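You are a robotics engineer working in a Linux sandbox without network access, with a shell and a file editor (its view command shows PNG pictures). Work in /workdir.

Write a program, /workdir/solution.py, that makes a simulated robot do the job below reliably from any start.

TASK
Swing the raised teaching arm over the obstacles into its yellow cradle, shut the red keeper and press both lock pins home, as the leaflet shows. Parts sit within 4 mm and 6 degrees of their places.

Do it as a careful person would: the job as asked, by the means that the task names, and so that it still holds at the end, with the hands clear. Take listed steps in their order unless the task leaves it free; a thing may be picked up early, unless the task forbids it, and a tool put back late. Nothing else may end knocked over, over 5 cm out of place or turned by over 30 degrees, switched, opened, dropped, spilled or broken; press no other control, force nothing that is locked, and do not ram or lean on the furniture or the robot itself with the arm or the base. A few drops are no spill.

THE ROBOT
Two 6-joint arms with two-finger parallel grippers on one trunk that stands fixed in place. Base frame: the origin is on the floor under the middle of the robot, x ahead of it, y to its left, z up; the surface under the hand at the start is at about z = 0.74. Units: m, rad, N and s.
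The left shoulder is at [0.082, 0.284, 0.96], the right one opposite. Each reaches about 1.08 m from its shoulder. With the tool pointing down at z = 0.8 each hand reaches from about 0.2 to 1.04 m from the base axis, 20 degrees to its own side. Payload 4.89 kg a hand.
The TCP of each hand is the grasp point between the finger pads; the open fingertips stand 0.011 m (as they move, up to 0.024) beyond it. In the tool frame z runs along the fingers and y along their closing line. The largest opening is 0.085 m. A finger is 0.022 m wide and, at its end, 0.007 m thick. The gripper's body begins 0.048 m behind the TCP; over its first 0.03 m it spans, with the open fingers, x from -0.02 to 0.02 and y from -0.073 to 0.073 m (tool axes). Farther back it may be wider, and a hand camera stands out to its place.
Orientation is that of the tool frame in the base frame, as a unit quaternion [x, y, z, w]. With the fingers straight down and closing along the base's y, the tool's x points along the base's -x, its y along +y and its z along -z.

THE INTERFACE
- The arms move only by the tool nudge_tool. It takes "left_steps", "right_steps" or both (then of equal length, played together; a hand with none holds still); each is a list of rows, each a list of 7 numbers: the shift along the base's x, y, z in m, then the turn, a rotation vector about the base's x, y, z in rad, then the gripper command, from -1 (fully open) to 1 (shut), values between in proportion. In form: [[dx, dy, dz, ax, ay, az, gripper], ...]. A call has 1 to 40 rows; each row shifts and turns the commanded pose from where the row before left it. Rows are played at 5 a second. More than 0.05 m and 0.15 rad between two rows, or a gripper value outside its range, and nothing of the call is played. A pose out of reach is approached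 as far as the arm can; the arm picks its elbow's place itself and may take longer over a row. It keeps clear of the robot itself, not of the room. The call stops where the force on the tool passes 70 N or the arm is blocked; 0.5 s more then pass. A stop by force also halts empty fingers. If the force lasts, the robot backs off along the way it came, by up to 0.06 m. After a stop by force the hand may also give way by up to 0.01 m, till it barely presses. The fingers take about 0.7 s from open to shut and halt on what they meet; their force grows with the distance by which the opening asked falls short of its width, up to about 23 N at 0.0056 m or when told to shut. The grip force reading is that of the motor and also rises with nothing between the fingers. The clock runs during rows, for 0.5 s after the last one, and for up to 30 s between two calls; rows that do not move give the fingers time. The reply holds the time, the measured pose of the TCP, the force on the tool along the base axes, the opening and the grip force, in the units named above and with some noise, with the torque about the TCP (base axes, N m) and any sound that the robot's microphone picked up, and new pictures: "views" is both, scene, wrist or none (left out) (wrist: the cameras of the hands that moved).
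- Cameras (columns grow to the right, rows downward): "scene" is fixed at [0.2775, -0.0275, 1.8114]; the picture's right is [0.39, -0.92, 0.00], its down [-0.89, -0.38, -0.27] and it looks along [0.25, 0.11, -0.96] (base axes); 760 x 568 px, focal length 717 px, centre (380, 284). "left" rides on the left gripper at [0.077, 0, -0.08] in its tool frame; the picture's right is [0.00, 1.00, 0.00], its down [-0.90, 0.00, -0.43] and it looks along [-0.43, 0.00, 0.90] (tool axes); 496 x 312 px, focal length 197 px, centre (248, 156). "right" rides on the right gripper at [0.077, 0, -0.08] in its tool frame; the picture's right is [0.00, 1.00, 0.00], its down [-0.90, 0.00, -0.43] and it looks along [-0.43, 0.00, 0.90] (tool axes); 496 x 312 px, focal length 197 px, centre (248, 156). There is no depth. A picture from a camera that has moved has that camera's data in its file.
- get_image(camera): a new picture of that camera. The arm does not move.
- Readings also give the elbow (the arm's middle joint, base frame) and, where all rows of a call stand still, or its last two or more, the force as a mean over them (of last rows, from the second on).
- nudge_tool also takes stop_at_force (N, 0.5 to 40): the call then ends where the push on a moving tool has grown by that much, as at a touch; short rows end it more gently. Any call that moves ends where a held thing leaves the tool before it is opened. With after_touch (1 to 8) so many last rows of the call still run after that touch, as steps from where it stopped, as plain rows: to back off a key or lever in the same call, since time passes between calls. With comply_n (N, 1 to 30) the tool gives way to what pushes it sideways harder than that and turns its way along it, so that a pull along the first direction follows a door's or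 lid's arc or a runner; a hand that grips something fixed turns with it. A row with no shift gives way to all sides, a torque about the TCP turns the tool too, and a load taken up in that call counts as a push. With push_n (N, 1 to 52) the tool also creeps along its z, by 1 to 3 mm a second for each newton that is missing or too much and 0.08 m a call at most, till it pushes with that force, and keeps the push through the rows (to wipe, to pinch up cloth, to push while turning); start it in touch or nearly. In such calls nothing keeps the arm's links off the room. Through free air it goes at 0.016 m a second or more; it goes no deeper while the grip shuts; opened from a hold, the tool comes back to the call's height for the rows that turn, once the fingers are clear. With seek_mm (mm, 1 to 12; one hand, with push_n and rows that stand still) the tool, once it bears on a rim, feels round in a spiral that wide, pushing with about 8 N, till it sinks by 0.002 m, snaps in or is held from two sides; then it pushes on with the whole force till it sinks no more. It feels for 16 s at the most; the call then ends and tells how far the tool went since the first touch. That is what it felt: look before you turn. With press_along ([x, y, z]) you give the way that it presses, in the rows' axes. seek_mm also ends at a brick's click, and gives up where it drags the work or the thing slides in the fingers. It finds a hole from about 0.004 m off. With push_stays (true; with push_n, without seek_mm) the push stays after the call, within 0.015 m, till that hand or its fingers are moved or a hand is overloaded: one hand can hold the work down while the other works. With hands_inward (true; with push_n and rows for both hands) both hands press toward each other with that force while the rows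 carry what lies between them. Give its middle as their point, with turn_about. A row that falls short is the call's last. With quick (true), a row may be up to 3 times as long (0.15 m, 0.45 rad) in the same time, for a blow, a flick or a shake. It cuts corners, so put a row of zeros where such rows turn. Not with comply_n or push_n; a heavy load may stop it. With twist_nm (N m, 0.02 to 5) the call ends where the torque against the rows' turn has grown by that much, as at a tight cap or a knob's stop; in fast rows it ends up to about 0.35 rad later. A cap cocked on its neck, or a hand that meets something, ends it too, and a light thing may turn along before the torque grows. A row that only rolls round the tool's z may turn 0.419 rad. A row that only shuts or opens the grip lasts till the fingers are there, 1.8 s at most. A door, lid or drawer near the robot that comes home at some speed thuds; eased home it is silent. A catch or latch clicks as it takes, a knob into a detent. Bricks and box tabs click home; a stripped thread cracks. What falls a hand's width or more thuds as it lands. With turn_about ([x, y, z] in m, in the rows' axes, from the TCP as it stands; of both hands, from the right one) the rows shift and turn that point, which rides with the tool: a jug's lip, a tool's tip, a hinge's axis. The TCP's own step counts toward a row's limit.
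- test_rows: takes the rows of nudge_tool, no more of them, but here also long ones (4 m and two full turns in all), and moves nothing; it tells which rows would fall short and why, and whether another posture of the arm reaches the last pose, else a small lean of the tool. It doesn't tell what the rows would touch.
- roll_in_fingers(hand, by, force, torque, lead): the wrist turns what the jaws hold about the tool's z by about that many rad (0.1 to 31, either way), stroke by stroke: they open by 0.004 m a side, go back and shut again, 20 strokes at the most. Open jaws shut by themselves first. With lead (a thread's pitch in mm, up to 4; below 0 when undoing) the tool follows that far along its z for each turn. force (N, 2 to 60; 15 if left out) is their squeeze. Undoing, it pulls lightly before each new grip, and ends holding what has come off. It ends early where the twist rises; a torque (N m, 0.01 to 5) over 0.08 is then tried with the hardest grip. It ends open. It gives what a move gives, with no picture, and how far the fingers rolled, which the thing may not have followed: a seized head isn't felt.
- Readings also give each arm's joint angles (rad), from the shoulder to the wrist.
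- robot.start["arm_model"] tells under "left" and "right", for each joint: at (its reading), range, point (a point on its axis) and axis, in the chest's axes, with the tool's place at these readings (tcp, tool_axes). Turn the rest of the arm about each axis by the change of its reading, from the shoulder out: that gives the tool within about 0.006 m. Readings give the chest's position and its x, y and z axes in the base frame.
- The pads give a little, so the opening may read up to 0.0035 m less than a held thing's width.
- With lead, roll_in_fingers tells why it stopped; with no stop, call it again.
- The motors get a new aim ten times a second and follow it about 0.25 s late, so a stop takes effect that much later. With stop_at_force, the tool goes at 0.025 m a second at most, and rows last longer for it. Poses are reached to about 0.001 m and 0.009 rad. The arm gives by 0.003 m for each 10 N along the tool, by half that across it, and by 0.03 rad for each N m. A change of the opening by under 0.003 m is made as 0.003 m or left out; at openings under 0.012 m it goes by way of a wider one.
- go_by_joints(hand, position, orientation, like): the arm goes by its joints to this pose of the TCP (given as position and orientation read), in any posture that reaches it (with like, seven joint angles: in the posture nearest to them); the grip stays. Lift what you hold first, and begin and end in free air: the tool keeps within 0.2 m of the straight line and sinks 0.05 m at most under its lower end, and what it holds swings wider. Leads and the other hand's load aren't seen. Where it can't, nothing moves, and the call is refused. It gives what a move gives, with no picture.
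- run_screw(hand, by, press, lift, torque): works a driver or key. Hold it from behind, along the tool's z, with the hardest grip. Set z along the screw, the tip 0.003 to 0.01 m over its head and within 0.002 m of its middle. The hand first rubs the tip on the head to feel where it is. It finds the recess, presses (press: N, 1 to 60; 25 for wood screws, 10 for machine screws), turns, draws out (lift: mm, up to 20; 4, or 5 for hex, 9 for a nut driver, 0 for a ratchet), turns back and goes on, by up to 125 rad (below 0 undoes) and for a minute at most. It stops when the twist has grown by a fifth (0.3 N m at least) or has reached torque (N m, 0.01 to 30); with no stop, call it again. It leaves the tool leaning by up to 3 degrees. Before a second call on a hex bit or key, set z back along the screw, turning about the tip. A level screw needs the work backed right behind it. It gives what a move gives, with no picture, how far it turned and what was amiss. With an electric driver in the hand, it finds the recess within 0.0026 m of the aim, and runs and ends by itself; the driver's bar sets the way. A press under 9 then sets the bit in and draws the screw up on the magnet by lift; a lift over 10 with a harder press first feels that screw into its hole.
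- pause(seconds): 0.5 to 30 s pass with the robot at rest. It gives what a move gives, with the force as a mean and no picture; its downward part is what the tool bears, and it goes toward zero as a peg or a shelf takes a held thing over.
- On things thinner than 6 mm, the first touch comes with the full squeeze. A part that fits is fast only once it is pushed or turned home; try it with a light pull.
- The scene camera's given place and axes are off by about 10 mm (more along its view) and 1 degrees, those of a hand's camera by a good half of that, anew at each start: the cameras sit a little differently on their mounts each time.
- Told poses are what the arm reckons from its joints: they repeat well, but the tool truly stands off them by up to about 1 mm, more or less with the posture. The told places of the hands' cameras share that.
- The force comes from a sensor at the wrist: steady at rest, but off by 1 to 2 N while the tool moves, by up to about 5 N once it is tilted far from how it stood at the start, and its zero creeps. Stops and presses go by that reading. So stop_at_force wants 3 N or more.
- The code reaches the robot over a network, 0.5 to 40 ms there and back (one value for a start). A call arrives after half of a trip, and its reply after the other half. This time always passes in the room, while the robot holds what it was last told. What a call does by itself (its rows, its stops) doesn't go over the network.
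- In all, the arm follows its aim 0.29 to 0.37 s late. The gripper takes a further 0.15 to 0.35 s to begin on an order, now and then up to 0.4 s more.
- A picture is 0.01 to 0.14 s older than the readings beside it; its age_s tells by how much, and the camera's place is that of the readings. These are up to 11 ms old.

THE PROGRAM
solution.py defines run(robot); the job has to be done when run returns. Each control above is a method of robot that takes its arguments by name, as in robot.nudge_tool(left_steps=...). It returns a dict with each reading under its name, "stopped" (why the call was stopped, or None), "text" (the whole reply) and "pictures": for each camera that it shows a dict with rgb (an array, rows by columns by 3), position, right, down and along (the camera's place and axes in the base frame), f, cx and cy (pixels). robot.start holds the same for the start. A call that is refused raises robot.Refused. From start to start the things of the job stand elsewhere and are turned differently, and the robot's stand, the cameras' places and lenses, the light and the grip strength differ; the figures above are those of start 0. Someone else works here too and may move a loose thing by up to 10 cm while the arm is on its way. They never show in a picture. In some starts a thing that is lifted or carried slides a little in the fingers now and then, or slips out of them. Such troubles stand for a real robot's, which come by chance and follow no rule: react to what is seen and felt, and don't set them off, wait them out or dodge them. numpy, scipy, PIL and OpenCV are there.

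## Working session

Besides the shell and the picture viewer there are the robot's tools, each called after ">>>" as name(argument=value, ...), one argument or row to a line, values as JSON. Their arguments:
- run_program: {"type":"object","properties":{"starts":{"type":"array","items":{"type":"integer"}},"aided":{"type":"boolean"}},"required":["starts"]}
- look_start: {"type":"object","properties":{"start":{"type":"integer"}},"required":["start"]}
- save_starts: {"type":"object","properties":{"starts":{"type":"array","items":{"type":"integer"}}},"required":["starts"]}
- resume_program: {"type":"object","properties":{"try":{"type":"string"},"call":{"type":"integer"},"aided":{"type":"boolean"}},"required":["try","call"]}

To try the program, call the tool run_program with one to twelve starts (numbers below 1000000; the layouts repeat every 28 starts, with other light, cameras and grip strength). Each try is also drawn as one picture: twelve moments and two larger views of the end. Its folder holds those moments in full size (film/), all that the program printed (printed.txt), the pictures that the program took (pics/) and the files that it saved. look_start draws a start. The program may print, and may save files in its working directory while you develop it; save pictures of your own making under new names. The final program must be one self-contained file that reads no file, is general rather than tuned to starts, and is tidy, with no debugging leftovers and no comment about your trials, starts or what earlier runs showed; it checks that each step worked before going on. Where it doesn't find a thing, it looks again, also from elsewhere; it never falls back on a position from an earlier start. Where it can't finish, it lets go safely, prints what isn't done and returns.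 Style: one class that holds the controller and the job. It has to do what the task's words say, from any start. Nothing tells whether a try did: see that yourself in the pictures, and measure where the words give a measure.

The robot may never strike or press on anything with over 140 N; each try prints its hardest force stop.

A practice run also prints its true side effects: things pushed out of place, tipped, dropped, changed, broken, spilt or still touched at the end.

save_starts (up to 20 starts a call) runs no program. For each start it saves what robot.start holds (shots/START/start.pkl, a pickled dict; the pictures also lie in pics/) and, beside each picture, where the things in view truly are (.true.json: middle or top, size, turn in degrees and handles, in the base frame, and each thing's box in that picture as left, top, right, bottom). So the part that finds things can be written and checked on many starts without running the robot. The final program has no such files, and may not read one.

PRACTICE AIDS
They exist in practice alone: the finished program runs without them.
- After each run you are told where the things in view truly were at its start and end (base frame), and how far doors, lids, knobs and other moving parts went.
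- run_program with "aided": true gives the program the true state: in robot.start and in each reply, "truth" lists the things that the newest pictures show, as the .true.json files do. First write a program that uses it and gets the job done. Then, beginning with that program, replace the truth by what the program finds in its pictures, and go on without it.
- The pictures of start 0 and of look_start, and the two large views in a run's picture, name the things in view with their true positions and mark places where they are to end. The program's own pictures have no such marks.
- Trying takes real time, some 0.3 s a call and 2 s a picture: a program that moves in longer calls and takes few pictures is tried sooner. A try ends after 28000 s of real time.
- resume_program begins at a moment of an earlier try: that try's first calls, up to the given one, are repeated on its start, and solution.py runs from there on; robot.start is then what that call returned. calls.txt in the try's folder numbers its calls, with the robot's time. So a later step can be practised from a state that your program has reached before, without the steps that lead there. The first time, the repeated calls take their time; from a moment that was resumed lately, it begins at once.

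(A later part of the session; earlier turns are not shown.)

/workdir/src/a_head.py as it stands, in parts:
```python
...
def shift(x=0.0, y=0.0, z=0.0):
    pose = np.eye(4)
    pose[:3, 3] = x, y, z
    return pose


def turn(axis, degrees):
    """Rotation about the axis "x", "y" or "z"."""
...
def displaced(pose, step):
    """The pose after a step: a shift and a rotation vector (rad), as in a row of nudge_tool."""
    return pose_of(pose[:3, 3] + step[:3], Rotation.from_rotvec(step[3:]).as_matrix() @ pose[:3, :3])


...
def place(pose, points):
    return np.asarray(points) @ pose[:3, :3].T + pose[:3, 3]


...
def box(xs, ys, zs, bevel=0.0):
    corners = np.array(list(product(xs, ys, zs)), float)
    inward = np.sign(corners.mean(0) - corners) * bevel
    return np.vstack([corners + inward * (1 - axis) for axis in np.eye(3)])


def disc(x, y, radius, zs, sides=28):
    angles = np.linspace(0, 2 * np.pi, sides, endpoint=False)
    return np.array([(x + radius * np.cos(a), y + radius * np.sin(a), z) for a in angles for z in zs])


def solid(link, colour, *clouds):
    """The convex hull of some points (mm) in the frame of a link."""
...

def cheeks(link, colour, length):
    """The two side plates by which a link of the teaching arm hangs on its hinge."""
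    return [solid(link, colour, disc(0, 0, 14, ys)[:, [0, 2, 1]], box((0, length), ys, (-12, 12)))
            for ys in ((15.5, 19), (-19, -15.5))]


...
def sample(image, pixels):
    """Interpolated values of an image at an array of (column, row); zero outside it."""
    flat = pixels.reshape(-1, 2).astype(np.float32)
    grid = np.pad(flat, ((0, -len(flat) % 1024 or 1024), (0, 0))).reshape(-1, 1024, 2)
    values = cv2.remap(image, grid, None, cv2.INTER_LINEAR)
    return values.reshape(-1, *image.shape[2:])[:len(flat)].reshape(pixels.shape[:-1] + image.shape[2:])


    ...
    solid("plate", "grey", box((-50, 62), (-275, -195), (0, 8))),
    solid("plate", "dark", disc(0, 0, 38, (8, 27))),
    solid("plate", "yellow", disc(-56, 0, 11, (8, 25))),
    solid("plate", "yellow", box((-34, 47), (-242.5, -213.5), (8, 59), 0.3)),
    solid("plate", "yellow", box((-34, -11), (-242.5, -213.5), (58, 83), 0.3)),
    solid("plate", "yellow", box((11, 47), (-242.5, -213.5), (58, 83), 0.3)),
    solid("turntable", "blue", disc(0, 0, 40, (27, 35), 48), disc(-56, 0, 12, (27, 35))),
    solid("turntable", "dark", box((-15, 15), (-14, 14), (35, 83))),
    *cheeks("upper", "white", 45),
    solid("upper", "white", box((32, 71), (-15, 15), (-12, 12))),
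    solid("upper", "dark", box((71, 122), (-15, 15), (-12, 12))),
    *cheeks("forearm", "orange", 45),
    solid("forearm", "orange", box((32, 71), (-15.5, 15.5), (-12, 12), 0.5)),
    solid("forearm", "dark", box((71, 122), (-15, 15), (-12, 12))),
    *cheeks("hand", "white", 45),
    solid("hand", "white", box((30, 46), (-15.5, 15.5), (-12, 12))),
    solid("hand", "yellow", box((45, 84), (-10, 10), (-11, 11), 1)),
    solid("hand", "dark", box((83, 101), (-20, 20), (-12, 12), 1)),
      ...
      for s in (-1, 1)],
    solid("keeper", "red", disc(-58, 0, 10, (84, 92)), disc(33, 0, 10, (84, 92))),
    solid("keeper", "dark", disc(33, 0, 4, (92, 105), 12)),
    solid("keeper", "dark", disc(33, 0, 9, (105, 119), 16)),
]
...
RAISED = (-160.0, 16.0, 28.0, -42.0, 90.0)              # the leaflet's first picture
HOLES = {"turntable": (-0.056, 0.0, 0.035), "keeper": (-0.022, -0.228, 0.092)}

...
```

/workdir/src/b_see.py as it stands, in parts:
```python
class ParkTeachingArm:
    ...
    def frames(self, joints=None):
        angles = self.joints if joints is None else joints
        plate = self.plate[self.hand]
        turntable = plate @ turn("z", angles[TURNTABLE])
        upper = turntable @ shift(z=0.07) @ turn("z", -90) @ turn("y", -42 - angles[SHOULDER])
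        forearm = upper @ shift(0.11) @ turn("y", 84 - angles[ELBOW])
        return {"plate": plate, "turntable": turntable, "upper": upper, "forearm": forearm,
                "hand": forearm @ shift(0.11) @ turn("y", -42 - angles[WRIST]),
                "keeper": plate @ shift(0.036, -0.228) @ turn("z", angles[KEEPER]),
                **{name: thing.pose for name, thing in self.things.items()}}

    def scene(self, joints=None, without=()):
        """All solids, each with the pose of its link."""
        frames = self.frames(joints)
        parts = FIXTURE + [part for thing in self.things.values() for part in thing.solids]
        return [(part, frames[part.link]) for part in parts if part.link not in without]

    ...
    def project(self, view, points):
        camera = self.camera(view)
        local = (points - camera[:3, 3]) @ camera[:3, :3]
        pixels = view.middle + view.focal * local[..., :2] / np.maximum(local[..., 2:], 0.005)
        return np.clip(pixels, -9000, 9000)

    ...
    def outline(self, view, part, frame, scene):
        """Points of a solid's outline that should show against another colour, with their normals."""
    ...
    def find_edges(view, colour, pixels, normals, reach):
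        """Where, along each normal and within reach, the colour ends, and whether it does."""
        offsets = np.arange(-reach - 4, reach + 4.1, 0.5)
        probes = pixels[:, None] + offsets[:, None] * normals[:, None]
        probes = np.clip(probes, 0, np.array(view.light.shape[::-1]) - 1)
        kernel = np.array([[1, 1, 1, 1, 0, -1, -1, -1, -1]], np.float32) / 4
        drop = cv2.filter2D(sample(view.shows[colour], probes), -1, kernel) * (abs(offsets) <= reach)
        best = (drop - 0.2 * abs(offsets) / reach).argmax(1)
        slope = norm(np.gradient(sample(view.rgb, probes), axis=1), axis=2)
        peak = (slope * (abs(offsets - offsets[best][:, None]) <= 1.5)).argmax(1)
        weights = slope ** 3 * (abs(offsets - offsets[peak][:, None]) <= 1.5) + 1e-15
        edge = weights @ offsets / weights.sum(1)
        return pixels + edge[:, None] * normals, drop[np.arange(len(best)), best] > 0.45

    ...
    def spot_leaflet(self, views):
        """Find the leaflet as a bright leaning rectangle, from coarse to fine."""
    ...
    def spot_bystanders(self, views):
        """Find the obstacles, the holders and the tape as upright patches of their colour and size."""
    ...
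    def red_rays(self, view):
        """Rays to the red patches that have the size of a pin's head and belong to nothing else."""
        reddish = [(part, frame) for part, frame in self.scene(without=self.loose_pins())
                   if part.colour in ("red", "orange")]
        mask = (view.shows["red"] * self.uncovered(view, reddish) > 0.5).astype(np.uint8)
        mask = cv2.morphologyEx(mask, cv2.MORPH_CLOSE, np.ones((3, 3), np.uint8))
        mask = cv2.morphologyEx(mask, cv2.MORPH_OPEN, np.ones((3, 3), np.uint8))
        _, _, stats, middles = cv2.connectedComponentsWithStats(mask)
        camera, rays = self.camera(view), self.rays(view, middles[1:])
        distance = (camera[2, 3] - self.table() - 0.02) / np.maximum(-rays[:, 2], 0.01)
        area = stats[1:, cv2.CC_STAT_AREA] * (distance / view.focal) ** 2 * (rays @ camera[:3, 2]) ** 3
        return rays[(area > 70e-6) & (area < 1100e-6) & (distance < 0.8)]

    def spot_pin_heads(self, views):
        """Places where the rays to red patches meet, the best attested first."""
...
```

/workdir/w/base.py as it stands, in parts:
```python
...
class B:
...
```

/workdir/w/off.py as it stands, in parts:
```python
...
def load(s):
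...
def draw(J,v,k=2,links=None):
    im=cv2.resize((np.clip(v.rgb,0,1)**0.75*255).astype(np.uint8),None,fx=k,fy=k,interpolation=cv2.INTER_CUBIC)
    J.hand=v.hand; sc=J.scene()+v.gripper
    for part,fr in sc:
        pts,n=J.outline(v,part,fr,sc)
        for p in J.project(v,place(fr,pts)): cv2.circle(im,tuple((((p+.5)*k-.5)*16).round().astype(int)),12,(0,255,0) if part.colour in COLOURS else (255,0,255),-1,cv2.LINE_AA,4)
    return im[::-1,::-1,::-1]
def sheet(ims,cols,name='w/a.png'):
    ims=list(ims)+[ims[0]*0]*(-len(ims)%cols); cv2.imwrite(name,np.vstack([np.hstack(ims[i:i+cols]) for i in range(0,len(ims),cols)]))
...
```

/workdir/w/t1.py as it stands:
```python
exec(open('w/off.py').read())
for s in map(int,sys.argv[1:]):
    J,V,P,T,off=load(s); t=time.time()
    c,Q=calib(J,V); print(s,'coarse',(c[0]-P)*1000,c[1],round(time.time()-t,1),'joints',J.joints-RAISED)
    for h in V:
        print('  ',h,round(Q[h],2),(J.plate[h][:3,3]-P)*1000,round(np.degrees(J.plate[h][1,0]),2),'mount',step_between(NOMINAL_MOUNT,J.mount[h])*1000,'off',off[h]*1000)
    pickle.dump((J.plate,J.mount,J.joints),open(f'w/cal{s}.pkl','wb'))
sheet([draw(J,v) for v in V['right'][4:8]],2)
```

```bash
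cd /workdir && ls w/l; python - <<'E'
exec(open('w/off.py').read())
J,V,P,T,off=load(26)
J.plate,J.mount,J.joints=pickle.load(open('w/cal26.pkl','rb'))
sheet([draw(J,v) for v in V['right'][4:8]],2)
E
python - <<'E'
import json,glob,numpy as np
for s in range(28):
    import pickle
    T={}
    for c in('scene','left','right'):
        try: d=json.load(open(f'/workdir/shots/{s}/pics/000_{c}.true.json'))
        except: continue
        for t in (d if isinstance(d,list) else d.get('things',d)): T[(t['name'],tuple(t['centre']))]=t
    P=[np.array(t['pivot']) for t in T.values() if 'upper' in t['name']]
    P=P[0]
    print(s,P[:2],[(tuple((np.array(t['centre'])[:2]-P[:2]).round(3).tolist()),t['centre'][2],t['tilt']) for t in T.values() if t['name']=='lock pin'],[(tuple((np.array(t['centre'])[:2]-P[:2]).round(3).tolist()),t['yaw']) for t in T.values() if 'leaf' in t['name']])
E
```

```text
w/l
0 [0.67 0.11] [((0.029, 0.408), 0.763, 0), ((-0.048, -0.393), 0.763, 0)] []
1 [0.77 0.01] [((-0.004, 0.364), 0.763, 0), ((0.097, -0.04), 0.763, 0)] []
2 [0.77 0.16] [((0.021, 0.13), 0.763, 0), ((0.131, -0.427), 0.763, 0)] []
3 [0.67 0.06] [((-0.025, 0.129), 0.763, 0), ((-0.141, -0.283), 0.763, 0)] []
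4 [0.57 0.06] [((0.092, 0.304), 0.763, 0), ((-0.1, -0.348), 0.763, 0)] [((0.255, -0.05), -98.0)]
5 [0.62 0.06] [((0.045, 0.201), 0.763, 0), ((-0.079, -0.333), 0.763, 0)] [((0.211, 0.023), -100.0)]
6 [0.67 0.01] [((-0.078, 0.266), 0.763, 0), ((-0.072, -0.396), 0.763, 0)] [((0.185, -0.178), -94.0)]
7 [0.57 0.06] [((0.069, 0.094), 0.763, 0), ((0.139, -0.272), 0.763, 0)] [((0.213, 0.014), -88.0)]
8 [0.67 0.01] [((0.088, 0.395), 0.763, 0), ((-0.073, -0.327), 0.763, 0)] [((0.189, -0.115), -90.0)]
9 [0.62 0.06] [((-0.126, 0.245), 0.763, 0), ((0.095, -0.294), 0.763, 0)] [((0.261, -0.084), -82.0)]
10 [0.57 0.06] [((-0.006, 0.135), 0.763, 0), ((-0.015, -0.342), 0.763, 0)] [((0.225, -0.054), -97.0)]
11 [0.72 0.06] [((-0.101, 0.105), 0.763, 0), ((0.098, -0.04), 0.763, 0)] []
12 [0.67 0.11] [((0.015, 0.066), 0.763, 0), ((-0.062, -0.398), 0.763, 0)] []
13 [0.67 0.06] [((0.019, 0.411), 0.763, 0), ((0.035, -0.173), 0.763, 0)] []
14 [0.57 0.06] [((0.024, 0.204), 0.763, 0), ((-0.017, -0.35), 0.763, 0)] [((0.218, -0.146), -85.0)]
15 [ 0.67 -0.04] [((-0.068, 0.303), 0.763, 0), ((-0.104, -0.255), 0.763, 0)] [((0.179, 0.034), -78.0)]
16 [0.77 0.16] [((0.031, 0.072), 0.763, 0), ((0.021, -0.345), 0.763, 0)] []
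17 [0.57 0.01] [((0.055, 0.053), 0.759, 90), ((-0.039, -0.126), 0.763, 0)] [((0.206, -0.167), -97.0)]
18 [ 0.52 -0.09] [((0.043, 0.365), 0.763, 0), ((0.092, -0.226), 0.763, 0)] [((0.285, -0.066), -95.0)]
19 [0.67 0.01] [((-0.101, 0.13), 0.763, 0), ((0.073, -0.113), 0.763, 0)] [((0.223, -0.172), -93.0)]
20 [0.52 0.21] [((-0.018, 0.11), 0.763, 0), ((-0.036, -0.373), 0.763, 0)] [((0.226, -0.2), -94.0)]
21 [0.57 0.06] [((0.079, 0.179), 0.763, 0), ((-0.063, -0.525), 0.763, 0)] [((0.246, -0.077), -73.0)]
22 [0.72 0.06] [((0.081, 0.186), 0.763, 0), ((0.159, -0.534), 0.763, 0)] []
23 [0.72 0.01] [((0.128, 0.116), 0.763, 0), ((-0.073, -0.467), 0.763, 0)] [((0.286, 0.031), -91.0)]
24 [0.77 0.11] [((0.058, 0.363), 0.763, 0), ((-0.139, -0.302), 0.763, 0)] []
25 [ 0.57 -0.04] [((-0.023, 0.423), 0.763, 0), ((0.081, -0.139), 0.763, 0)] []
26 [0.62 0.01] [((-0.053, 0.139), 0.763, 0), ((-0.081, -0.315), 0.763, 0)] []
27 [0.67 0.11] [((0.086, 0.169), 0.763, 0), ((0.082, -0.322), 0.763, 0)] []
```

View /workdir/w/a.png

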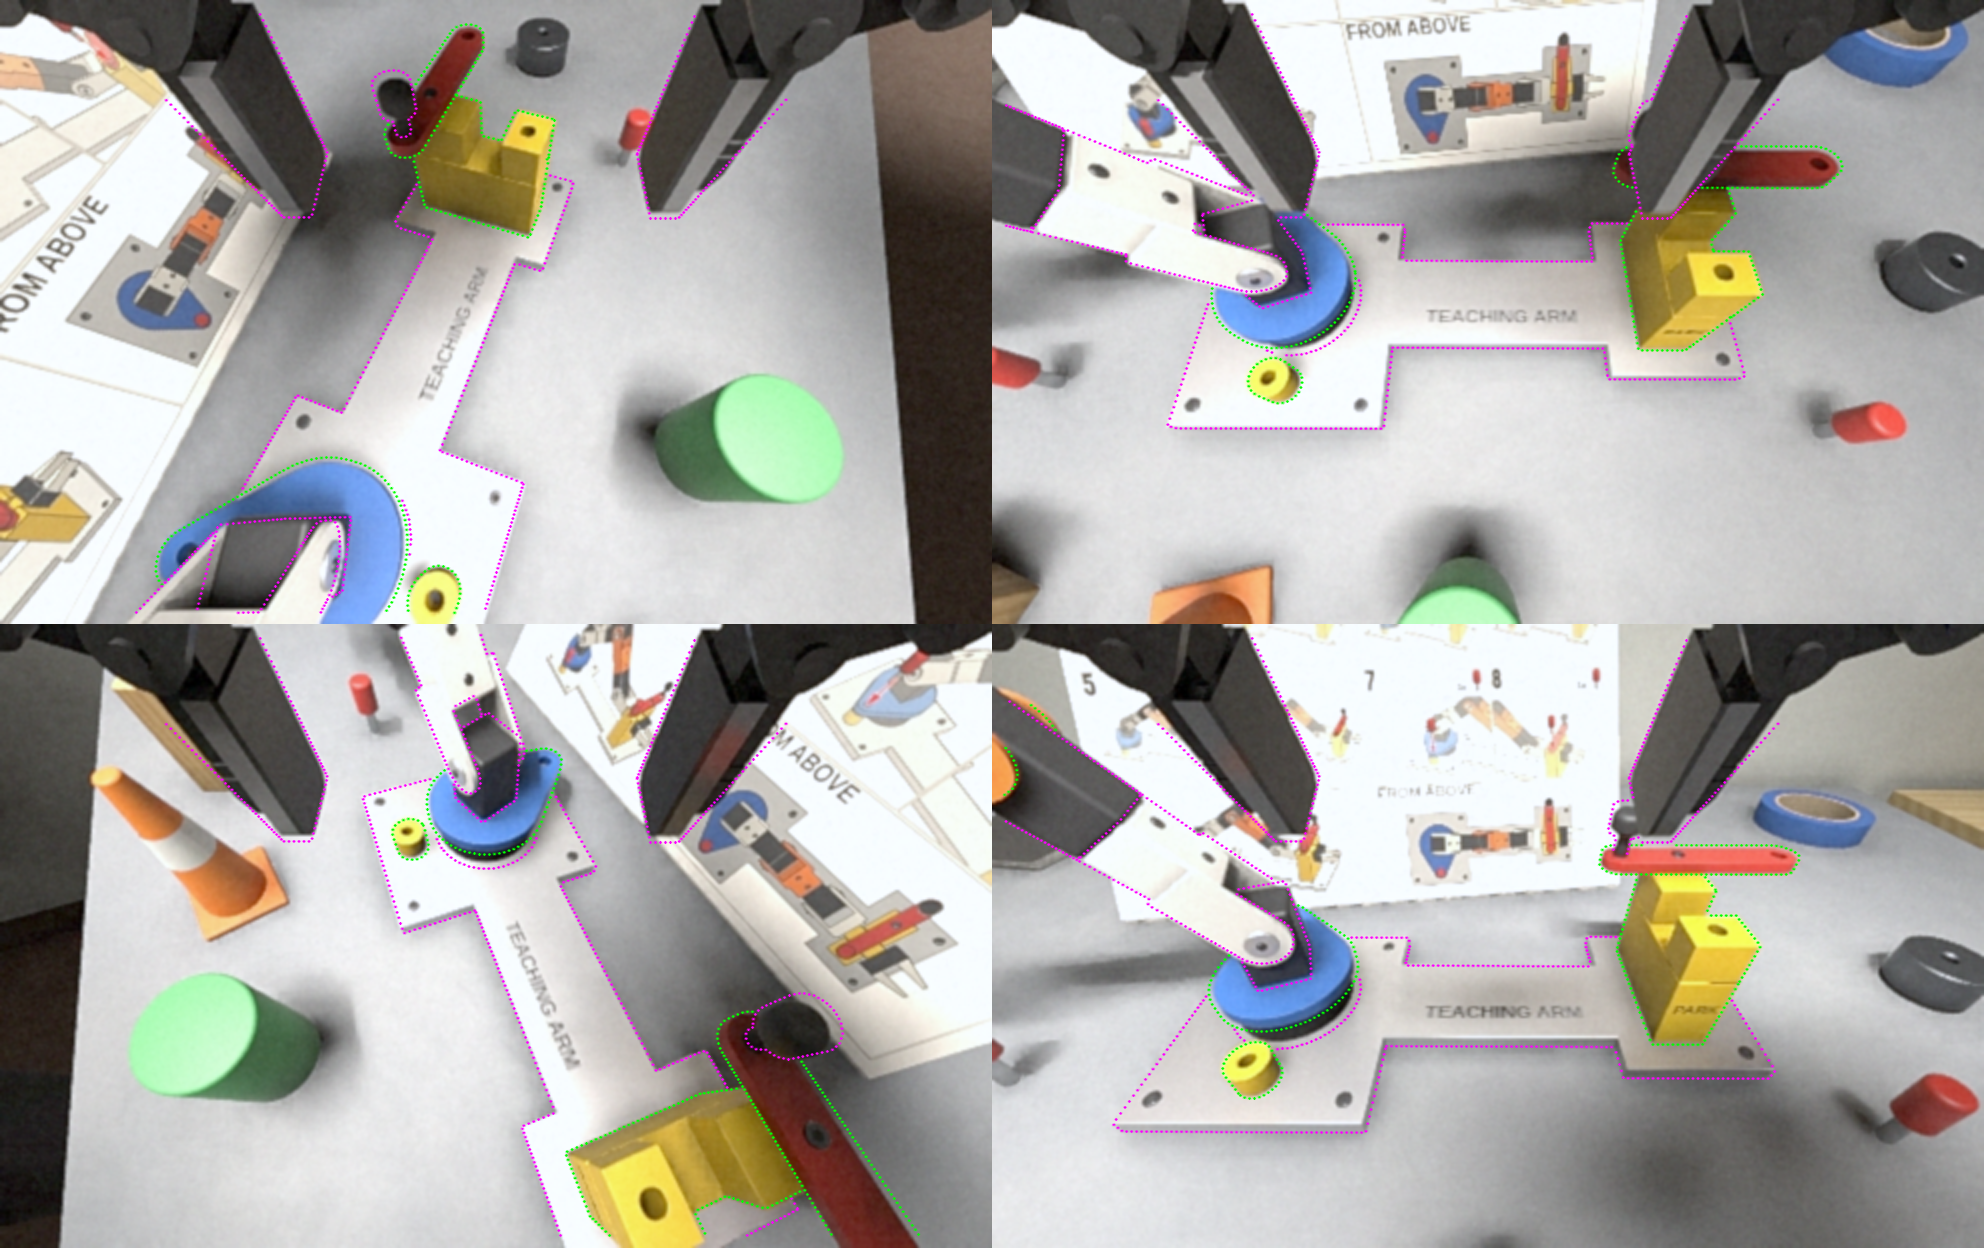

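```bash
cd /workdir && cat > w/dims.py <<'E'
exec(open('w/off.py').read())
from scipy.sparse import lil_matrix
D0=dict(sr=11,sx=-56,sz=25, cx0=-34,cx1=47,cy0=-242.5,cy1=-213.5,cz=59,cz1=83,slot=11, dr=40,lr=12,dz0=27,dz1=35, kr=10,k0=-58,k1=33,kz0=84,kz1=92, ccr=14,cw=19,cl=45,ch=12,ol=71,ow=15.5,oh=12,y0=45,y1=84,yw=10,yh=11,bias=0,lb=0)
K=list(D0)
def build(v):
    d=SimpleNamespace(**dict(zip(K,v)))
    return {4:disc(d.sx,0,d.sr,(8,d.sz)),5:box((d.cx0,d.cx1),(d.cy0,d.cy1),(8,d.cz),.3),6:box((d.cx0,-d.slot),(d.cy0,d.cy1),(58,d.cz1),.3),7:box((d.slot,d.cx1),(d.cy0,d.cy1),(58,d.cz1),.3),
      8:np.vstack([disc(0,0,d.dr,(d.dz0,d.dz1),48),disc(-56,0,d.lr,(d.dz0,d.dz1))]),
      **{14+i:np.vstack([disc(0,0,d.ccr,ys)[:,[0,2,1]],box((0,d.cl),ys,(-d.ch,d.ch))]) for i,ys in enumerate(((15.5,d.cw),(-d.cw,-15.5)))},
      16:box((32,d.ol),(-d.ow,d.ow),(-d.oh,d.oh),.5),21:box((d.y0,d.y1),(-d.yw,d.yw),(-d.yh,d.yh),1),25:np.vstack([disc(d.k0,0,d.kr,(d.kz0,d.kz1)),disc(d.k1,0,d.kr,(d.kz0,d.kz1))])}
print([(i,p.link,p.colour) for i,p in enumerate(FIXTURE) if p.colour in COLOURS])
S=[]
for s in (1,4,7,12,17,20,23,26):
    J,V,P,T,off=load(s); J.plate,J.mount,_=pickle.load(open(f'w/cal{s}.pkl','rb')); J.joints=np.array(RAISED)
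    for h in V: S.append((J,h,V[h][1:7] if h=='left' else V[h][3:8],P))
dims=np.array(list(D0.values()),float)
for it in range(2):
    for i,c in build(dims).items(): FIXTURE[i]=solid(FIXTURE[i].link,FIXTURE[i].colour,c)
    M=[]
    for J,h,vs,P in S:
        J.hand=h; sc=J.scene(); m=[]
        for v in vs:
            for i,(part,fr) in enumerate(sc):
                if part.colour in COLOURS:
                    pts,n=J.outline(v,part,fr,sc+v.gripper)
                    if len(pts):
                        e,f=J.find_edges(v,part.colour,J.project(v,place(fr,pts)),n,3)
                        if f.sum(): m.append((v,i,e[f],np.clip(sample(v.light,e[f]+2.5*n[f])-sample(v.light,e[f]-2.5*n[f]),-1,1)))
        M.append(m)
    def res(k,dv,x,B=None):
        J,h,vs,P=S[k]; J.hand=h; pl,mo=J.plate[h],J.mount[h]; B=B or build(dv)
        J.plate[h]=shift(*x[:3]/1000)@pl@turn('z',x[3]); J.mount[h]=displaced(mo,x[4:]/1000); fr=J.frames(); r=[]
        for v,i,e,c in M[k]:
            eq=ConvexHull(J.project(v,place(fr[FIXTURE[i].link],B[i]/1000))).equations
            r.append((e@eq[:,:2].T+eq[:,2]).max(1)-dv[-2]-dv[-1]*c)
        pr=np.r_[(J.plate[h][:3,3]-P)*1000*4,np.degrees(J.plate[h][1,0])*20]
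        J.plate[h],J.mount[h]=pl,mo
        return np.r_[np.concatenate(r),pr]
    X=np.zeros((len(S),10)); n=len(dims)
    for gn in range(3):
        H=np.zeros((n+10*len(S),)*2); g=np.zeros(len(H)); tot=[]
        Bs=[build(dims+0.05*e) for e in np.eye(n)]; B0=build(dims)
        for k in range(len(S)):
            r=res(k,dims,X[k],B0); w=1/(1+(r/0.5)**2); w[-4:]=1; tot.append(r[:-4])
            Jm=np.array([(res(k,dims+0.05*e,X[k],B)-r)/0.05 for e,B in zip(np.eye(n),Bs)]+[(res(k,dims,X[k]+0.02*e,B0)-r)/0.02 for e in np.eye(10)]).T
            idx=np.r_[np.arange(n),n+10*k+np.arange(10)]; H[np.ix_(idx,idx)]+=Jm.T@(Jm*w[:,None]); g[idx]+=Jm.T@(w*r)
        dx=-np.linalg.solve(H+np.diag(np.r_[np.full(n,10.),np.full(10*len(S),.01)]),g); dims+=dx[:n]; X+=dx[n:].reshape(-1,10)
        print(np.median(abs(np.concatenate(tot))))
    print({k:round(float(v),2) for k,v in zip(K,dims)})
    for (J,h,vs,P),x in zip(S,X):
        J.plate[h]=shift(*x[:3]/1000)@J.plate[h]@turn('z',x[3]); J.mount[h]=displaced(J.mount[h],x[4:]/1000)
for J,h,vs,P in S: print(h,(J.plate[h][:3,3]-P)*1000,round(np.degrees(J.plate[h][1,0]),2))
E
time python w/dims.py
```

```text
[(4, 'plate', 'yellow'), (5, 'plate', 'yellow'), (6, 'plate', 'yellow'), (7, 'plate', 'yellow'), (8, 'turntable', 'blue'), (14, 'forearm', 'orange'), (15, 'forearm', 'orange'), (16, 'forearm', 'orange'), (21, 'hand', 'yellow'), (25, 'keeper', 'red')]
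0.5729938611072214
0.2783649344849229
0.20425139136817716
{'sr': 10.85, 'sx': -55.98, 'sz': 26.8, 'cx0': -33.8, 'cx1': 47.58, 'cy0': -243.59, 'cy1': -213.83, 'cz': 59.21, 'cz1': 83.42, 'slot': 11.53, 'dr': 38.07, 'lr': 12.12, 'dz0': 25.4, 'dz1': 35.69, 'kr': 9.53, 'k0': -58.65, 'k1': 33.2, 'kz0': 84.3, 'kz1': 91.47, 'ccr': 14.03, 'cw': 20.1, 'cl': 44.2, 'ch': 11.92, 'ol': 69.83, 'ow': 15.8, 'oh': 11.86, 'y0': 44.75, 'y1': 83.81, 'yw': 9.42, 'yh': 10.95, 'bias': -0.3, 'lb': -0.25}
0.19579505363924066
0.1910453050672404
0.1879690589084945
{'sr': 10.84, 'sx': -55.97, 'sz': 26.88, 'cx0': -33.82, 'cx1': 47.56, 'cy0': -243.67, 'cy1': -213.85, 'cz': 59.21, 'cz1': 83.39, 'slot': 11.54, 'dr': 38.13, 'lr': 12.19, 'dz0': 27.46, 'dz1': 35.63, 'kr': 9.54, 'k0': -58.76, 'k1': 33.16, 'kz0': 84.29, 'kz1': 91.47, 'ccr': 14.03, 'cw': 20.15, 'cl': 43.91, 'ch': 11.85, 'ol': 69.71, 'ow': 15.89, 'oh': 11.75, 'y0': 44.62, 'y1': 83.67, 'yw': 9.36, 'yh': 11.01, 'bias': -0.31, 'lb': -0.28}
left [-0.38  0.07 -0.07] -0.0
right [-0.21  0.06  0.23] -0.02
left [ 0.44 -0.54  0.09] 0.01
right [-0.35 -0.07 -0.04] 0.01
left [ 0.4  -0.08  0.09] 0.01
right [0.2  0.18 0.18] -0.01
left [-0.12 -0.03  0.32] 0.01
right [-0.18  0.32  0.27] -0.02
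left [-0.28 -0.09  0.36] 0.01
right [0.05 0.21 0.07] -0.02
left [-0.06 -0.22  0.22] 0.04
right [0.04 0.71 0.18] 0.02
left [-0.2   0.53  0.03] 0.04
right [0.1  0.46 0.29] -0.02
left [-0.38  1.    0.12] 0.04
right [-0.06  0.8   0.27] -0.01
real	0m15.768s
user	0m24.776s
sys	0m0.676s
```

```bash
cd /workdir && python - <<'E'
import re
s=open('src/b_see.py').read()
s=s.replace("slope = norm(np.gradient(sample(view.rgb, probes), axis=1), axis=2)","slope = norm(np.gradient(sample(view.rgb, probes) ** 2.2, axis=1), axis=2)")
open('src/b_see.py','w').write(s)
E
python w/dims.py | tail -20 | head -5; python - <<'E'
import re
s=open('/workdir/src/b_see.py').read()
s=s.replace("probes) ** 2.2,","probes) ** 1.6,")
open('/workdir/src/b_see.py','w').write(s)
E
python w/dims.py | tail -20 | head -5
```

```text
0.2079355611294966
0.2033367337502287
0.1974940152783776
{'sr': 10.74, 'sx': -55.99, 'sz': 27.01, 'cx0': -33.88, 'cx1': 47.73, 'cy0': -243.82, 'cy1': -213.98, 'cz': 59.08, 'cz1': 83.02, 'slot': 11.45, 'dr': 38.1, 'lr': 12.09, 'dz0': 28.12, 'dz1': 35.68, 'kr': 9.42, 'k0': -58.73, 'k1': 33.21, 'kz0': 84.21, 'kz1': 91.67, 'ccr': 14.02, 'cw': 20.03, 'cl': 43.98, 'ch': 11.76, 'ol': 69.71, 'ow': 15.67, 'oh': 11.72, 'y0': 44.63, 'y1': 83.71, 'yw': 9.21, 'yh': 11.1, 'bias': -0.23, 'lb': 0.21}
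left [-0.44  0.1  -0.11] -0.0
0.19220898642012077
0.18653933580297904
0.18272297437046353
{'sr': 10.78, 'sx': -55.98, 'sz': 26.99, 'cx0': -33.86, 'cx1': 47.66, 'cy0': -243.77, 'cy1': -213.94, 'cz': 59.16, 'cz1': 83.18, 'slot': 11.49, 'dr': 38.09, 'lr': 12.14, 'dz0': 27.88, 'dz1': 35.64, 'kr': 9.46, 'k0': -58.76, 'k1': 33.2, 'kz0': 84.25, 'kz1': 91.59, 'ccr': 14.01, 'cw': 20.1, 'cl': 43.91, 'ch': 11.82, 'ol': 69.66, 'ow': 15.76, 'oh': 11.75, 'y0': 44.65, 'y1': 83.65, 'yw': 9.25, 'yh': 11.11, 'bias': -0.24, 'lb': -0.01}
left [-0.43  0.08 -0.1 ] -0.0
```

```bash
cd /workdir && sed -i 's/-dv\[-2\]-dv\[-1\]\*c/-0*dv[-2]-dv[-1]*c/' w/dims.py && python w/dims.py | tail -17 | head -1; grep -h -i leaflet shots/4/pics/*.true.json | head -2; python - <<'E'
import json,glob
seen=set()
for f in sorted(glob.glob('/workdir/shots/*/pics/*.true.json')):
    for t in json.load(open(f)):
        if t['name'] not in seen: seen.add(t['name']); print(t)
E
```

```text
{'sr': 10.52, 'sx': -55.97, 'sz': 26.88, 'cx0': -33.61, 'cx1': 47.42, 'cy0': -243.72, 'cy1': -214.22, 'cz': 58.84, 'cz1': 82.9, 'slot': 11.69, 'dr': 37.85, 'lr': 11.96, 'dz0': 28.07, 'dz1': 35.48, 'kr': 9.38, 'k0': -58.72, 'k1': 33.07, 'kz0': 84.42, 'kz1': 91.36, 'ccr': 13.83, 'cw': 19.93, 'cl': 43.73, 'ch': 11.6, 'ol': 69.45, 'ow': 15.52, 'oh': 11.65, 'y0': 44.9, 'y1': 83.33, 'yw': 8.98, 'yh': 10.84, 'bias': 0.0, 'lb': -0.05}
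{"time_s": 0.0, "things": [{"name": "lock pin", "centre": [0.662, 0.364, 0.763], "size": [0.018, 0.018, 0.046], "yaw": -7.0, "tilt": 0, "foot_top_z": [0.74, 0.786], "box": [276, 161, 286, 176]}, {"name": "lock pin", "centre": [0.47, -0.288, 0.763], "size": [0.018, 0.018, 0.046], "yaw": -32.0, "tilt": 0, "foot_top_z": [0.74, 0.786]}, {"name": "teaching arm hand", "centre": [0.489, 0.282, 0.909], "moves": "turns", "axis": [0.94, 0.34, 0.0], "pivot": [0.512, 0.218, 0.907], "now": -42.0, "shut_open": [0.0, -42.0], "box": [167, 62, 304, 136]}, {"name": "teaching arm forearm", "centre": [0.526, 0.18, 0.906], "moves": "turns", "axis": [0.94, 0.34, 0.0], "pivot": [0.55, 0.115, 0.903], "now": 28.0, "shut_open": [0.0, 28.0], "box": [90, 100, 203, 162]}, {"name": "keeper bar", "centre": [0.606, -0.17, 0.832], "handles": [[0.606, -0.135, 0.853]], "moves": "turns", "axis": [0.0, 0.0, 1.0], "pivot": [0.606, -0.168, 0.824], "now": 90.0, "shut_open": [0.0, 90.0], "box": [0, 152, 14, 163]}, {"name": "teaching arm upper link", "centre": [0.557, 0.095, 0.869], "moves": "turns", "axis": [0.94, 0.34, 0.0], "pivot": [0.57, 0.06, 0.81], "now": 16.0, "shut_open": [0.0, 16.0], "box": [93, 121, 129, 159]}, {"name": "pin holder", "centre": [0.59, 0.36, 0.753], "size": [0.048, 0.048, 0.027], "yaw": -90.0, "tilt": 0, "foot_top_z": [0.74, 0.767], "box": [268, 122, 293, 148]}, {"name": "wooden pillar", "centre": [0.4, 0.19, 0.782], "size": [0.045, 0.045, 0.085], "yaw": -110.0, "tilt": 0, "foot_top_z": [0.74, 0.825], "box": [153, 0, 204, 47]}, {"name": "pin holder", "centre": [0.59, -0.36, 0.753], "size": [0.048, 0.048, 0.027], "yaw": -90.0, "tilt": 0, "foot_top_z": [0.74, 0.767]}, {"name": "teaching arm turntable", "centre": [0.574, 0.061, 0.786], "moves": "turns", "axis": [0.0, 0.0, 1.0], "pivot": [0.57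, 0.06, 0.767], "now": -160.0, "shut_open": [0.0, -160.0], "box": [107, 108, 151, 159]}, {"name": "green cylinder", "centre": [0.4, -0.05, 0.775], "size": [0.052, 0.052, 0.07], "yaw": -90.0, "tilt": 0, "foot_top_z": [0.74, 0.81], "box": [0, 0, 65, 45]}, {"name": "leaflet", "centre": [0.825, 0.01, 0.873], "size": [0.42, 0.193, 0.265], "yaw": -98.0, "tilt": 0, "foot_top_z": [0.74, 1.005], "box": [0, 178, 223, 312]}, {"name": "marker cone", "centre": [0.39, 0.07, 0.792], "size": [0.056, 0.056, 0.105], "yaw": -78.0, "tilt": 0, "foot_top_z": [0.74, 0.845], "box": [61, 0, 139, 43]}]}
{"time_s": 0.0, "things": [{"name": "lock pin", "centre": [0.662, 0.364, 0.763], "size": [0.018, 0.018, 0.046], "yaw": -7.0, "tilt": 0, "foot_top_z": [0.74, 0.786]}, {"name": "lock pin", "centre": [0.47, -0.288, 0.763], "size": [0.018, 0.018, 0.046], "yaw": -32.0, "tilt": 0, "foot_top_z": [0.74, 0.786], "box": [185, 15, 200, 30]}, {"name": "teaching arm hand", "centre": [0.489, 0.282, 0.909], "moves": "turns", "axis": [0.94, 0.34, 0.0], "pivot": [0.512, 0.218, 0.907], "now": -42.0, "shut_open": [0.0, -42.0]}, {"name": "teaching arm forearm", "centre": [0.526, 0.18, 0.906], "moves": "turns", "axis": [0.94, 0.34, 0.0], "pivot": [0.55, 0.115, 0.903], "now": 28.0, "shut_open": [0.0, 28.0], "box": [489, 74, 496, 109]}, {"name": "keeper bar", "centre": [0.606, -0.17, 0.832], "handles": [[0.606, -0.135, 0.853]], "moves": "turns", "axis": [0.0, 0.0, 1.0], "pivot": [0.606, -0.168, 0.824], "now": 90.0, "shut_open": [0.0, 90.0], "box": [225, 110, 294, 127]}, {"name": "teaching arm upper link", "centre": [0.557, 0.095, 0.869], "moves": "turns", "axis": [0.94, 0.34, 0.0], "pivot": [0.57, 0.06, 0.81], "now": 16.0, "shut_open": [0.0, 16.0], "box": [392, 75, 496, 108]}, {"name": "pin holder", "centre": [0.59, 0.36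, 0.753], "size": [0.048, 0.048, 0.027], "yaw": -90.0, "tilt": 0, "foot_top_z": [0.74, 0.767]}, {"name": "wooden pillar", "centre": [0.4, 0.19, 0.782], "size": [0.045, 0.045, 0.085], "yaw": -110.0, "tilt": 0, "foot_top_z": [0.74, 0.825]}, {"name": "pin holder", "centre": [0.59, -0.36, 0.753], "size": [0.048, 0.048, 0.027], "yaw": -90.0, "tilt": 0, "foot_top_z": [0.74, 0.767], "box": [150, 84, 180, 111]}, {"name": "teaching arm turntable", "centre": [0.574, 0.061, 0.786], "moves": "turns", "axis": [0.0, 0.0, 1.0], "pivot": [0.57, 0.06, 0.767], "now": -160.0, "shut_open": [0.0, -160.0], "box": [366, 68, 419, 125]}, {"name": "green cylinder", "centre": [0.4, -0.05, 0.775], "size": [0.052, 0.052, 0.07], "yaw": -90.0, "tilt": 0, "foot_top_z": [0.74, 0.81]}, {"name": "leaflet", "centre": [0.825, 0.01, 0.873], "size": [0.42, 0.193, 0.265], "yaw": -98.0, "tilt": 0, "foot_top_z": [0.74, 1.005], "box": [242, 148, 496, 312]}, {"name": "marker cone", "centre": [0.39, 0.07, 0.792], "size": [0.056, 0.056, 0.105], "yaw": -78.0, "tilt": 0, "foot_top_z": [0.74, 0.845]}]}Traceback (most recent call last):
  File "<stdin>", line 5, in <module>
TypeError: string indices must be integers, not 'str'
```

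```bash
cd /workdir && python - <<'E'
s=open('src/a_head.py').read()
for a,b in [("for ys in ((15.5, 19), (-19, -15.5))","for ys in ((15.5, 20), (-20, -15.5))"),
('disc(0, 0, 38, (8, 27))','disc(0, 0, 34, (8, 28))'),('disc(-56, 0, 11, (8, 25))','disc(-56, 0, 10.8, (8, 27))'),
('box((-34, 47), (-242.5, -213.5), (8, 59), 0.3)','box((-33.9, 47.7), (-243.7, -213.9), (8, 59), 0.3)'),
('box((-34, -11), (-242.5, -213.5), (58, 83), 0.3)','box((-33.9, -11.5), (-243.7, -213.9), (58, 83.2), 0.3)'),
('box((11, 47), (-242.5, -213.5), (58, 83), 0.3)','box((11.5, 47.7), (-243.7, -213.9), (58, 83.2), 0.3)'),
('disc(0, 0, 40, (27, 35), 48), disc(-56, 0, 12, (27, 35))','disc(0, 0, 38, (27.8, 35.6), 48), disc(-56, 0, 12, (27.8, 35.6))'),
('def cheeks(link, colour, length):','def cheeks(link, colour):'),('box((0, length), ys','box((0, 44), ys'),('"white", 45)','"white")'),('"orange", 45)','"orange")'),
('box((32, 71), (-15.5, 15.5), (-12, 12), 0.5)','box((32, 70), (-15.8, 15.8), (-11.8, 11.8), 0.5)'),('(32, 71)','(32, 70)'),('(71, 122)','(70, 122)'),
('box((45, 84), (-10, 10), (-11, 11), 1)','box((44.6, 83.7), (-9.4, 9.4), (-11, 11), 1)'),('(30, 46)','(30, 45)'),
('disc(-58, 0, 10, (84, 92)), disc(33, 0, 10, (84, 92))','disc(-58.7, 0, 9.5, (84.3, 91.6)), disc(33.2, 0, 9.5, (84.3, 91.6))'),
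('disc(33, 0, 9, (105, 119), 16)','disc(33, 0, 8, (105, 120), 16)'),
('(-0.022, -0.228, 0.092)','(-0.0222, -0.2286, 0.0916)'),('(-0.056, 0.0, 0.035)','(-0.056, 0.0, 0.0355)')]:
    assert a in s,a; s=s.replace(a,b)
open('src/a_head.py','w').write(s)
s=open('src/b_see.py').read()
s=s.replace("shift(0.036, -0.228)","shift(0.036, -0.2286)").replace("edge = weights @ offsets / weights.sum(1)","edge = weights @ offsets / weights.sum(1) + 0.25")
open('src/b_see.py','w').write(s)
s=open('src/a_head.py').read()
s=s.replace("disc(-58.7, 0, 9.5","disc(-58.1, 0, 9.5").replace("disc(33.2, 0, 9.5","disc(33.8, 0, 9.5")
open('src/a_head.py','w').write(s)
E
python w/t1.py 1 4 7 12 17 20 23 26 | cut -c1-70,71-110 | sed 's/mount.*//'
cat > w/t2.py <<'E'
exec(open('w/off.py').read())
import json
ims=[]
for s in map(int,sys.argv[1:]):
    J,V,P,T,off=load(s); J.plate,J.mount,J.joints=pickle.load(open(f'w/cal{s}.pkl','rb'))
    vs=V['left'][:8]+V['right'][:9]; t=time.time()
    ok=J.spot_leaflet(vs); t1=time.time()-t
    L=J.things['leaflet'].pose; tl=[t for t in T if t['name']=='leaflet']
    for h,r in pickle.load(open(f'runs/007_start{s}/data.pkl','rb'))[1]: tl+=[t for t in r.get('truth') or [] if t['name']=='leaflet']
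    print(s,'leaflet',ok,round(t1,1),[(place(inv(L),t['centre'])*1000,t['yaw']+90-np.degrees(np.arctan2(L[1,0],L[0,0]))) for t in tl[:1]])
    t=time.time(); J.spot_bystanders(vs); t1=time.time()-t
    print('  ',round(t1,1),[(n,((v.pose[:2,3]-P[:2])*1000).round().tolist()) for n,v in J.things.items()][1:])
    t=time.time(); H=J.spot_pin_heads(vs); t1=time.time()-t
    print('  ',round(t1,1),[((h-P)*1000).round().tolist() for h in H],'true',[((t['centre']-P)*1000).round().tolist() for t in T if t['name']=='lock pin'],{k:round(float(v),2) for k,v in J.debug.items()})
sheet([draw(J,v,1) for v in vs[:16]],4)
E
python w/t2.py 1 4 7 12 20 23 26 17
```

```text
1 coarse [8. 6. 0.] [-160.   16.   28.  -42.   87.] 2.9 joints [-0.11 -0.22 -0.04  0.31 -0.12]
   left 0.94 [-0.53  0.06 -0.16] 0.02 
   right 0.91 [-0.47  0.06  0.33] 0.02 
4 coarse [0. 4. 0.] [-158.    16.    28.   -42.    88.5] 2.8 joints [-0.13 -0.25 -0.24 -0.74 -0.06]
   left 0.91 [ 0.34 -0.68  0.12] 0.04 
   right 0.91 [-0.71 -0.1   0.  ] 0.09 
7 coarse [8. 4. 0.] [-153.   16.   28.  -42.   90.] 3.0 joints [ 0.04 -0.54  0.39  0.98 -0.1 ]
   left 0.9 [ 0.36 -0.14  0.15] 0.02 
   right 0.89 [0.02 0.15 0.35] 0.04 
12 coarse [-4.  2.  0.] [-171.   16.   28.  -42.   84.] 2.7 joints [ 0.03 -0.22  0.12  0.78  0.07]
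   left 0.91 [-0.29 -0.06  0.4 ] 0.05 
   right 0.9 [-0.43  0.39  0.44] 0.03 
17 coarse [0. 6. 0.] [-157.    16.    28.   -42.    91.5] 2.9 joints [-0.09 -0.33 -0.06 -0.22 -0.18]
   left 0.86 [-0.45 -0.16  0.62] 0.02 
   right 0.91 [-0.08  0.19  0.26] 0.03 
20 coarse [10. -2.  0.] [-153.   16.   28.  -42.   93.] 3.1 joints [-0.13 -0.12 -0.05  0.89 -0.02]
   left 0.88 [-0.27 -0.26  0.29] 0.11 
   right 0.89 [-0.31  0.9   0.36] 0.11 
23 coarse [ -6. -10.   0.] [-168.    16.    28.   -42.    79.5] 3.2 joints [ 0.16 -0.12 -0.14  0.69  0.07]
   left 0.91 [-0.55  0.63  0.  ] 0.18 
   right 0.89 [-0.04  0.62  0.43] 0.04 
26 coarse [-2.  6.  0.] [-162.   16.   28.  -42.   87.] 3.4 joints [-0.04 -0.47 -0.24  0.5  -0.04]
   left 0.9 [-0.74  1.17  0.11] 0.18 
   right 0.9 [-0.35  0.94  0.52] 0.07 
1 leaflet True 0.9 [(array([ 94.56,  -0.66, 133.16]), np.float64(-0.524483488862272))]
   1.4 [('cylinder', [-170.0, -110.0]), ('cone', [-173.0, 126.0]), ('tape', [249.0, -480.0]), ('holder', [17.0, -416.0]), ('other holder', [17.0, 302.0])]
   0.0 [[96.0, -40.0, 34.0], [-5.0, 364.0, 34.0], [211.0, -112.0, 64.0]] true [[-4.0, 364.0, 23.0], [97.0, -40.0, 23.0]] {'cylinder': 0.88, 'cone': 0.55, 'pillar': 0.33, 'tape': 0.54, 'holder': 0.89, 'other holder': 0.51, 1: 11.0, 2: 4.0, 3: 3.5}
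4 leaflet True 0.9 [(array([ 93.6 ,  -0.78, 132.88]), np.float64(-0.23569071545346887))]
   1.3 [('cylinder', [-168.0, -111.0]), ('cone', [-172.0, -6.0]), ('pillar', [-166.0, 125.0]), ('tape', [251.0, -479.0]), ('holder', [18.0, -417.0]), ('other holder', [17.0, 298.0])]
   0.0 [[-100.0, -348.0, 35.0], [167.0, -186.0, 60.0], [94.0, 305.0, 30.0]] true [[92.0, 304.0, 23.0], [-100.0, -348.0, 23.0]] {'cylinder': 0.88, 'cone': 0.54, 'pillar': 0.62, 'tape': 0.48, 'holder': 0.88, 'other holder': 0.57, 1: 9.0, 2: 6.0, 3: 5.0}
7 leaflet True 0.9 [(array([ 93.65,  -1.54, 132.85]), np.float64(-0.22265117420707847))]
   1.4 [('cylinder', [-167.0, -110.0]), ('cone', [-171.0, -7.0]), ('pillar', [-169.0, 129.0]), ('tape', [249.0, -484.0]), ('holder', [18.0, -417.0]), ('other holder', [17.0, 300.0])]
   0.0 [[139.0, -272.0, 34.0], [69.0, 94.0, 36.0]] true [[69.0, 94.0, 23.0], [139.0, -272.0, 23.0]] {'cylinder': 0.87, 'cone': 0.56, 'pillar': 0.68, 'tape': 0.47, 'holder': 0.82, 'other holder': 0.58, 1: 10.0, 2: 6.0}
12 leaflet True 1.1 [(array([ 93.91,   1.97, 132.6 ]), np.float64(0.15337060266315738))]
   1.4 [('cylinder', [-169.0, -109.0]), ('cone', [-173.0, -7.0]), ('pillar', [-171.0, 125.0]), ('tape', [249.0, -482.0]), ('holder', [17.0, -416.0]), ('other holder', [-16.0, 259.0])]
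   0.0 [[-62.0, -397.0, 32.0], [12.0, 66.0, 37.0], [174.0, -155.0, 62.0]] true [[15.0, 66.0, 23.0], [-62.0, -398.0, 23.0]] {'cylinder': 0.89, 'cone': 0.56, 'pillar': 0.71, 'tape': 0.54, 'holder': 0.89, 'other holder': 0.5, 1: 11.0, 2: 5.0, 3: 2.5}
20 leaflet True 0.9 [(array([ 95.15,  -0.88, 132.71]), np.float64(-0.3134761252416176))]
   1.5 [('cylinder', [-167.0, -110.0]), ('cone', [-173.0, -4.0]), ('pillar', [-168.0, 118.0]), ('tape', [247.0, -488.0]), ('holder', [19.0, -417.0]), ('other holder', [21.0, 299.0])]
   0.0 [[-36.0, -373.0, 34.0], [-19.0, 111.0, 35.0]] true [[-18.0, 110.0, 23.0], [-36.0, -373.0, 23.0]] {'cylinder': 0.85, 'cone': 0.6, 'pillar': 0.67, 'tape': 0.36, 'holder': 0.78, 'other holder': 0.56, 1: 13.0, 2: 10.0}
23 leaflet True 1.0 [(array([ 93.64,   1.28, 133.  ]), np.float64(-0.6830110359046091))]
   1.6 [('cylinder', [-169.0, -110.0]), ('cone', [-182.0, -0.0]), ('pillar', [-171.0, 127.0]), ('tape', [250.0, -480.0]), ('holder', [19.0, -417.0]), ('other holder', [15.0, 300.0])]
   0.0 [[129.0, 117.0, 34.0], [-73.0, -468.0, 34.0], [208.0, -114.0, 54.0]] true [[128.0, 116.0, 23.0], [-73.0, -467.0, 23.0]] {'cylinder': 0.91, 'cone': 0.53, 'pillar': 0.75, 'tape': 0.57, 'holder': 0.83, 'other holder': 0.43, 1: 8.0, 2: 6.0, 3: 3.5}
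26 leaflet True 1.1 [(array([ 94.46,  -0.17, 132.89]), np.float64(0.31770443141493576))]
   1.4 [('cylinder', [-168.0, -109.0]), ('cone', [-172.0, -5.0]), ('pillar', [-171.0, 131.0]), ('tape', [252.0, -477.0]), ('holder', [19.0, -417.0]), ('other holder', [13.0, 300.0])]
   0.1 [[-81.0, -315.0, 34.0], [-54.0, 140.0, 34.0], [161.0, -172.0, 64.0], [131.0, 25.0, 57.0], [-196.0, -681.0, 34.0], [-206.0, -667.0, 34.0]] true [[-53.0, 139.0, 23.0], [-81.0, -315.0, 23.0]] {'cylinder': 0.84, 'cone': 0.54, 'pillar': 0.68, 'tape': 0.51, 'holder': 0.85, 'other holder': 0.69, 1: 13.0, 2: 10.0, 3: 6.5, 4: 1.0, 5: 0.5, 6: 0.5}
17 leaflet True 1.0 [(array([ 93.03,  -0.4 , 132.38]), np.float64(-0.5237049764408299))]
   1.5 [('cylinder', [-168.0, -111.0]), ('cone', [-173.0, -7.0]), ('pillar', [-168.0, 126.0]), ('tape', [247.0, -491.0]), ('holder', [18.0, -416.0]), ('other holder', [19.0, 299.0])]
   0.0 [[-39.0, -126.0, 35.0], [49.0, 46.0, 28.0]] true [[55.0, 53.0, 19.0], [-39.0, -126.0, 23.0]] {'cylinder': 0.89, 'cone': 0.61, 'pillar': 0.6, 'tape': 0.41, 'holder': 0.87, 'other holder': 0.58, 1: 16.0, 2: 5.0}
```

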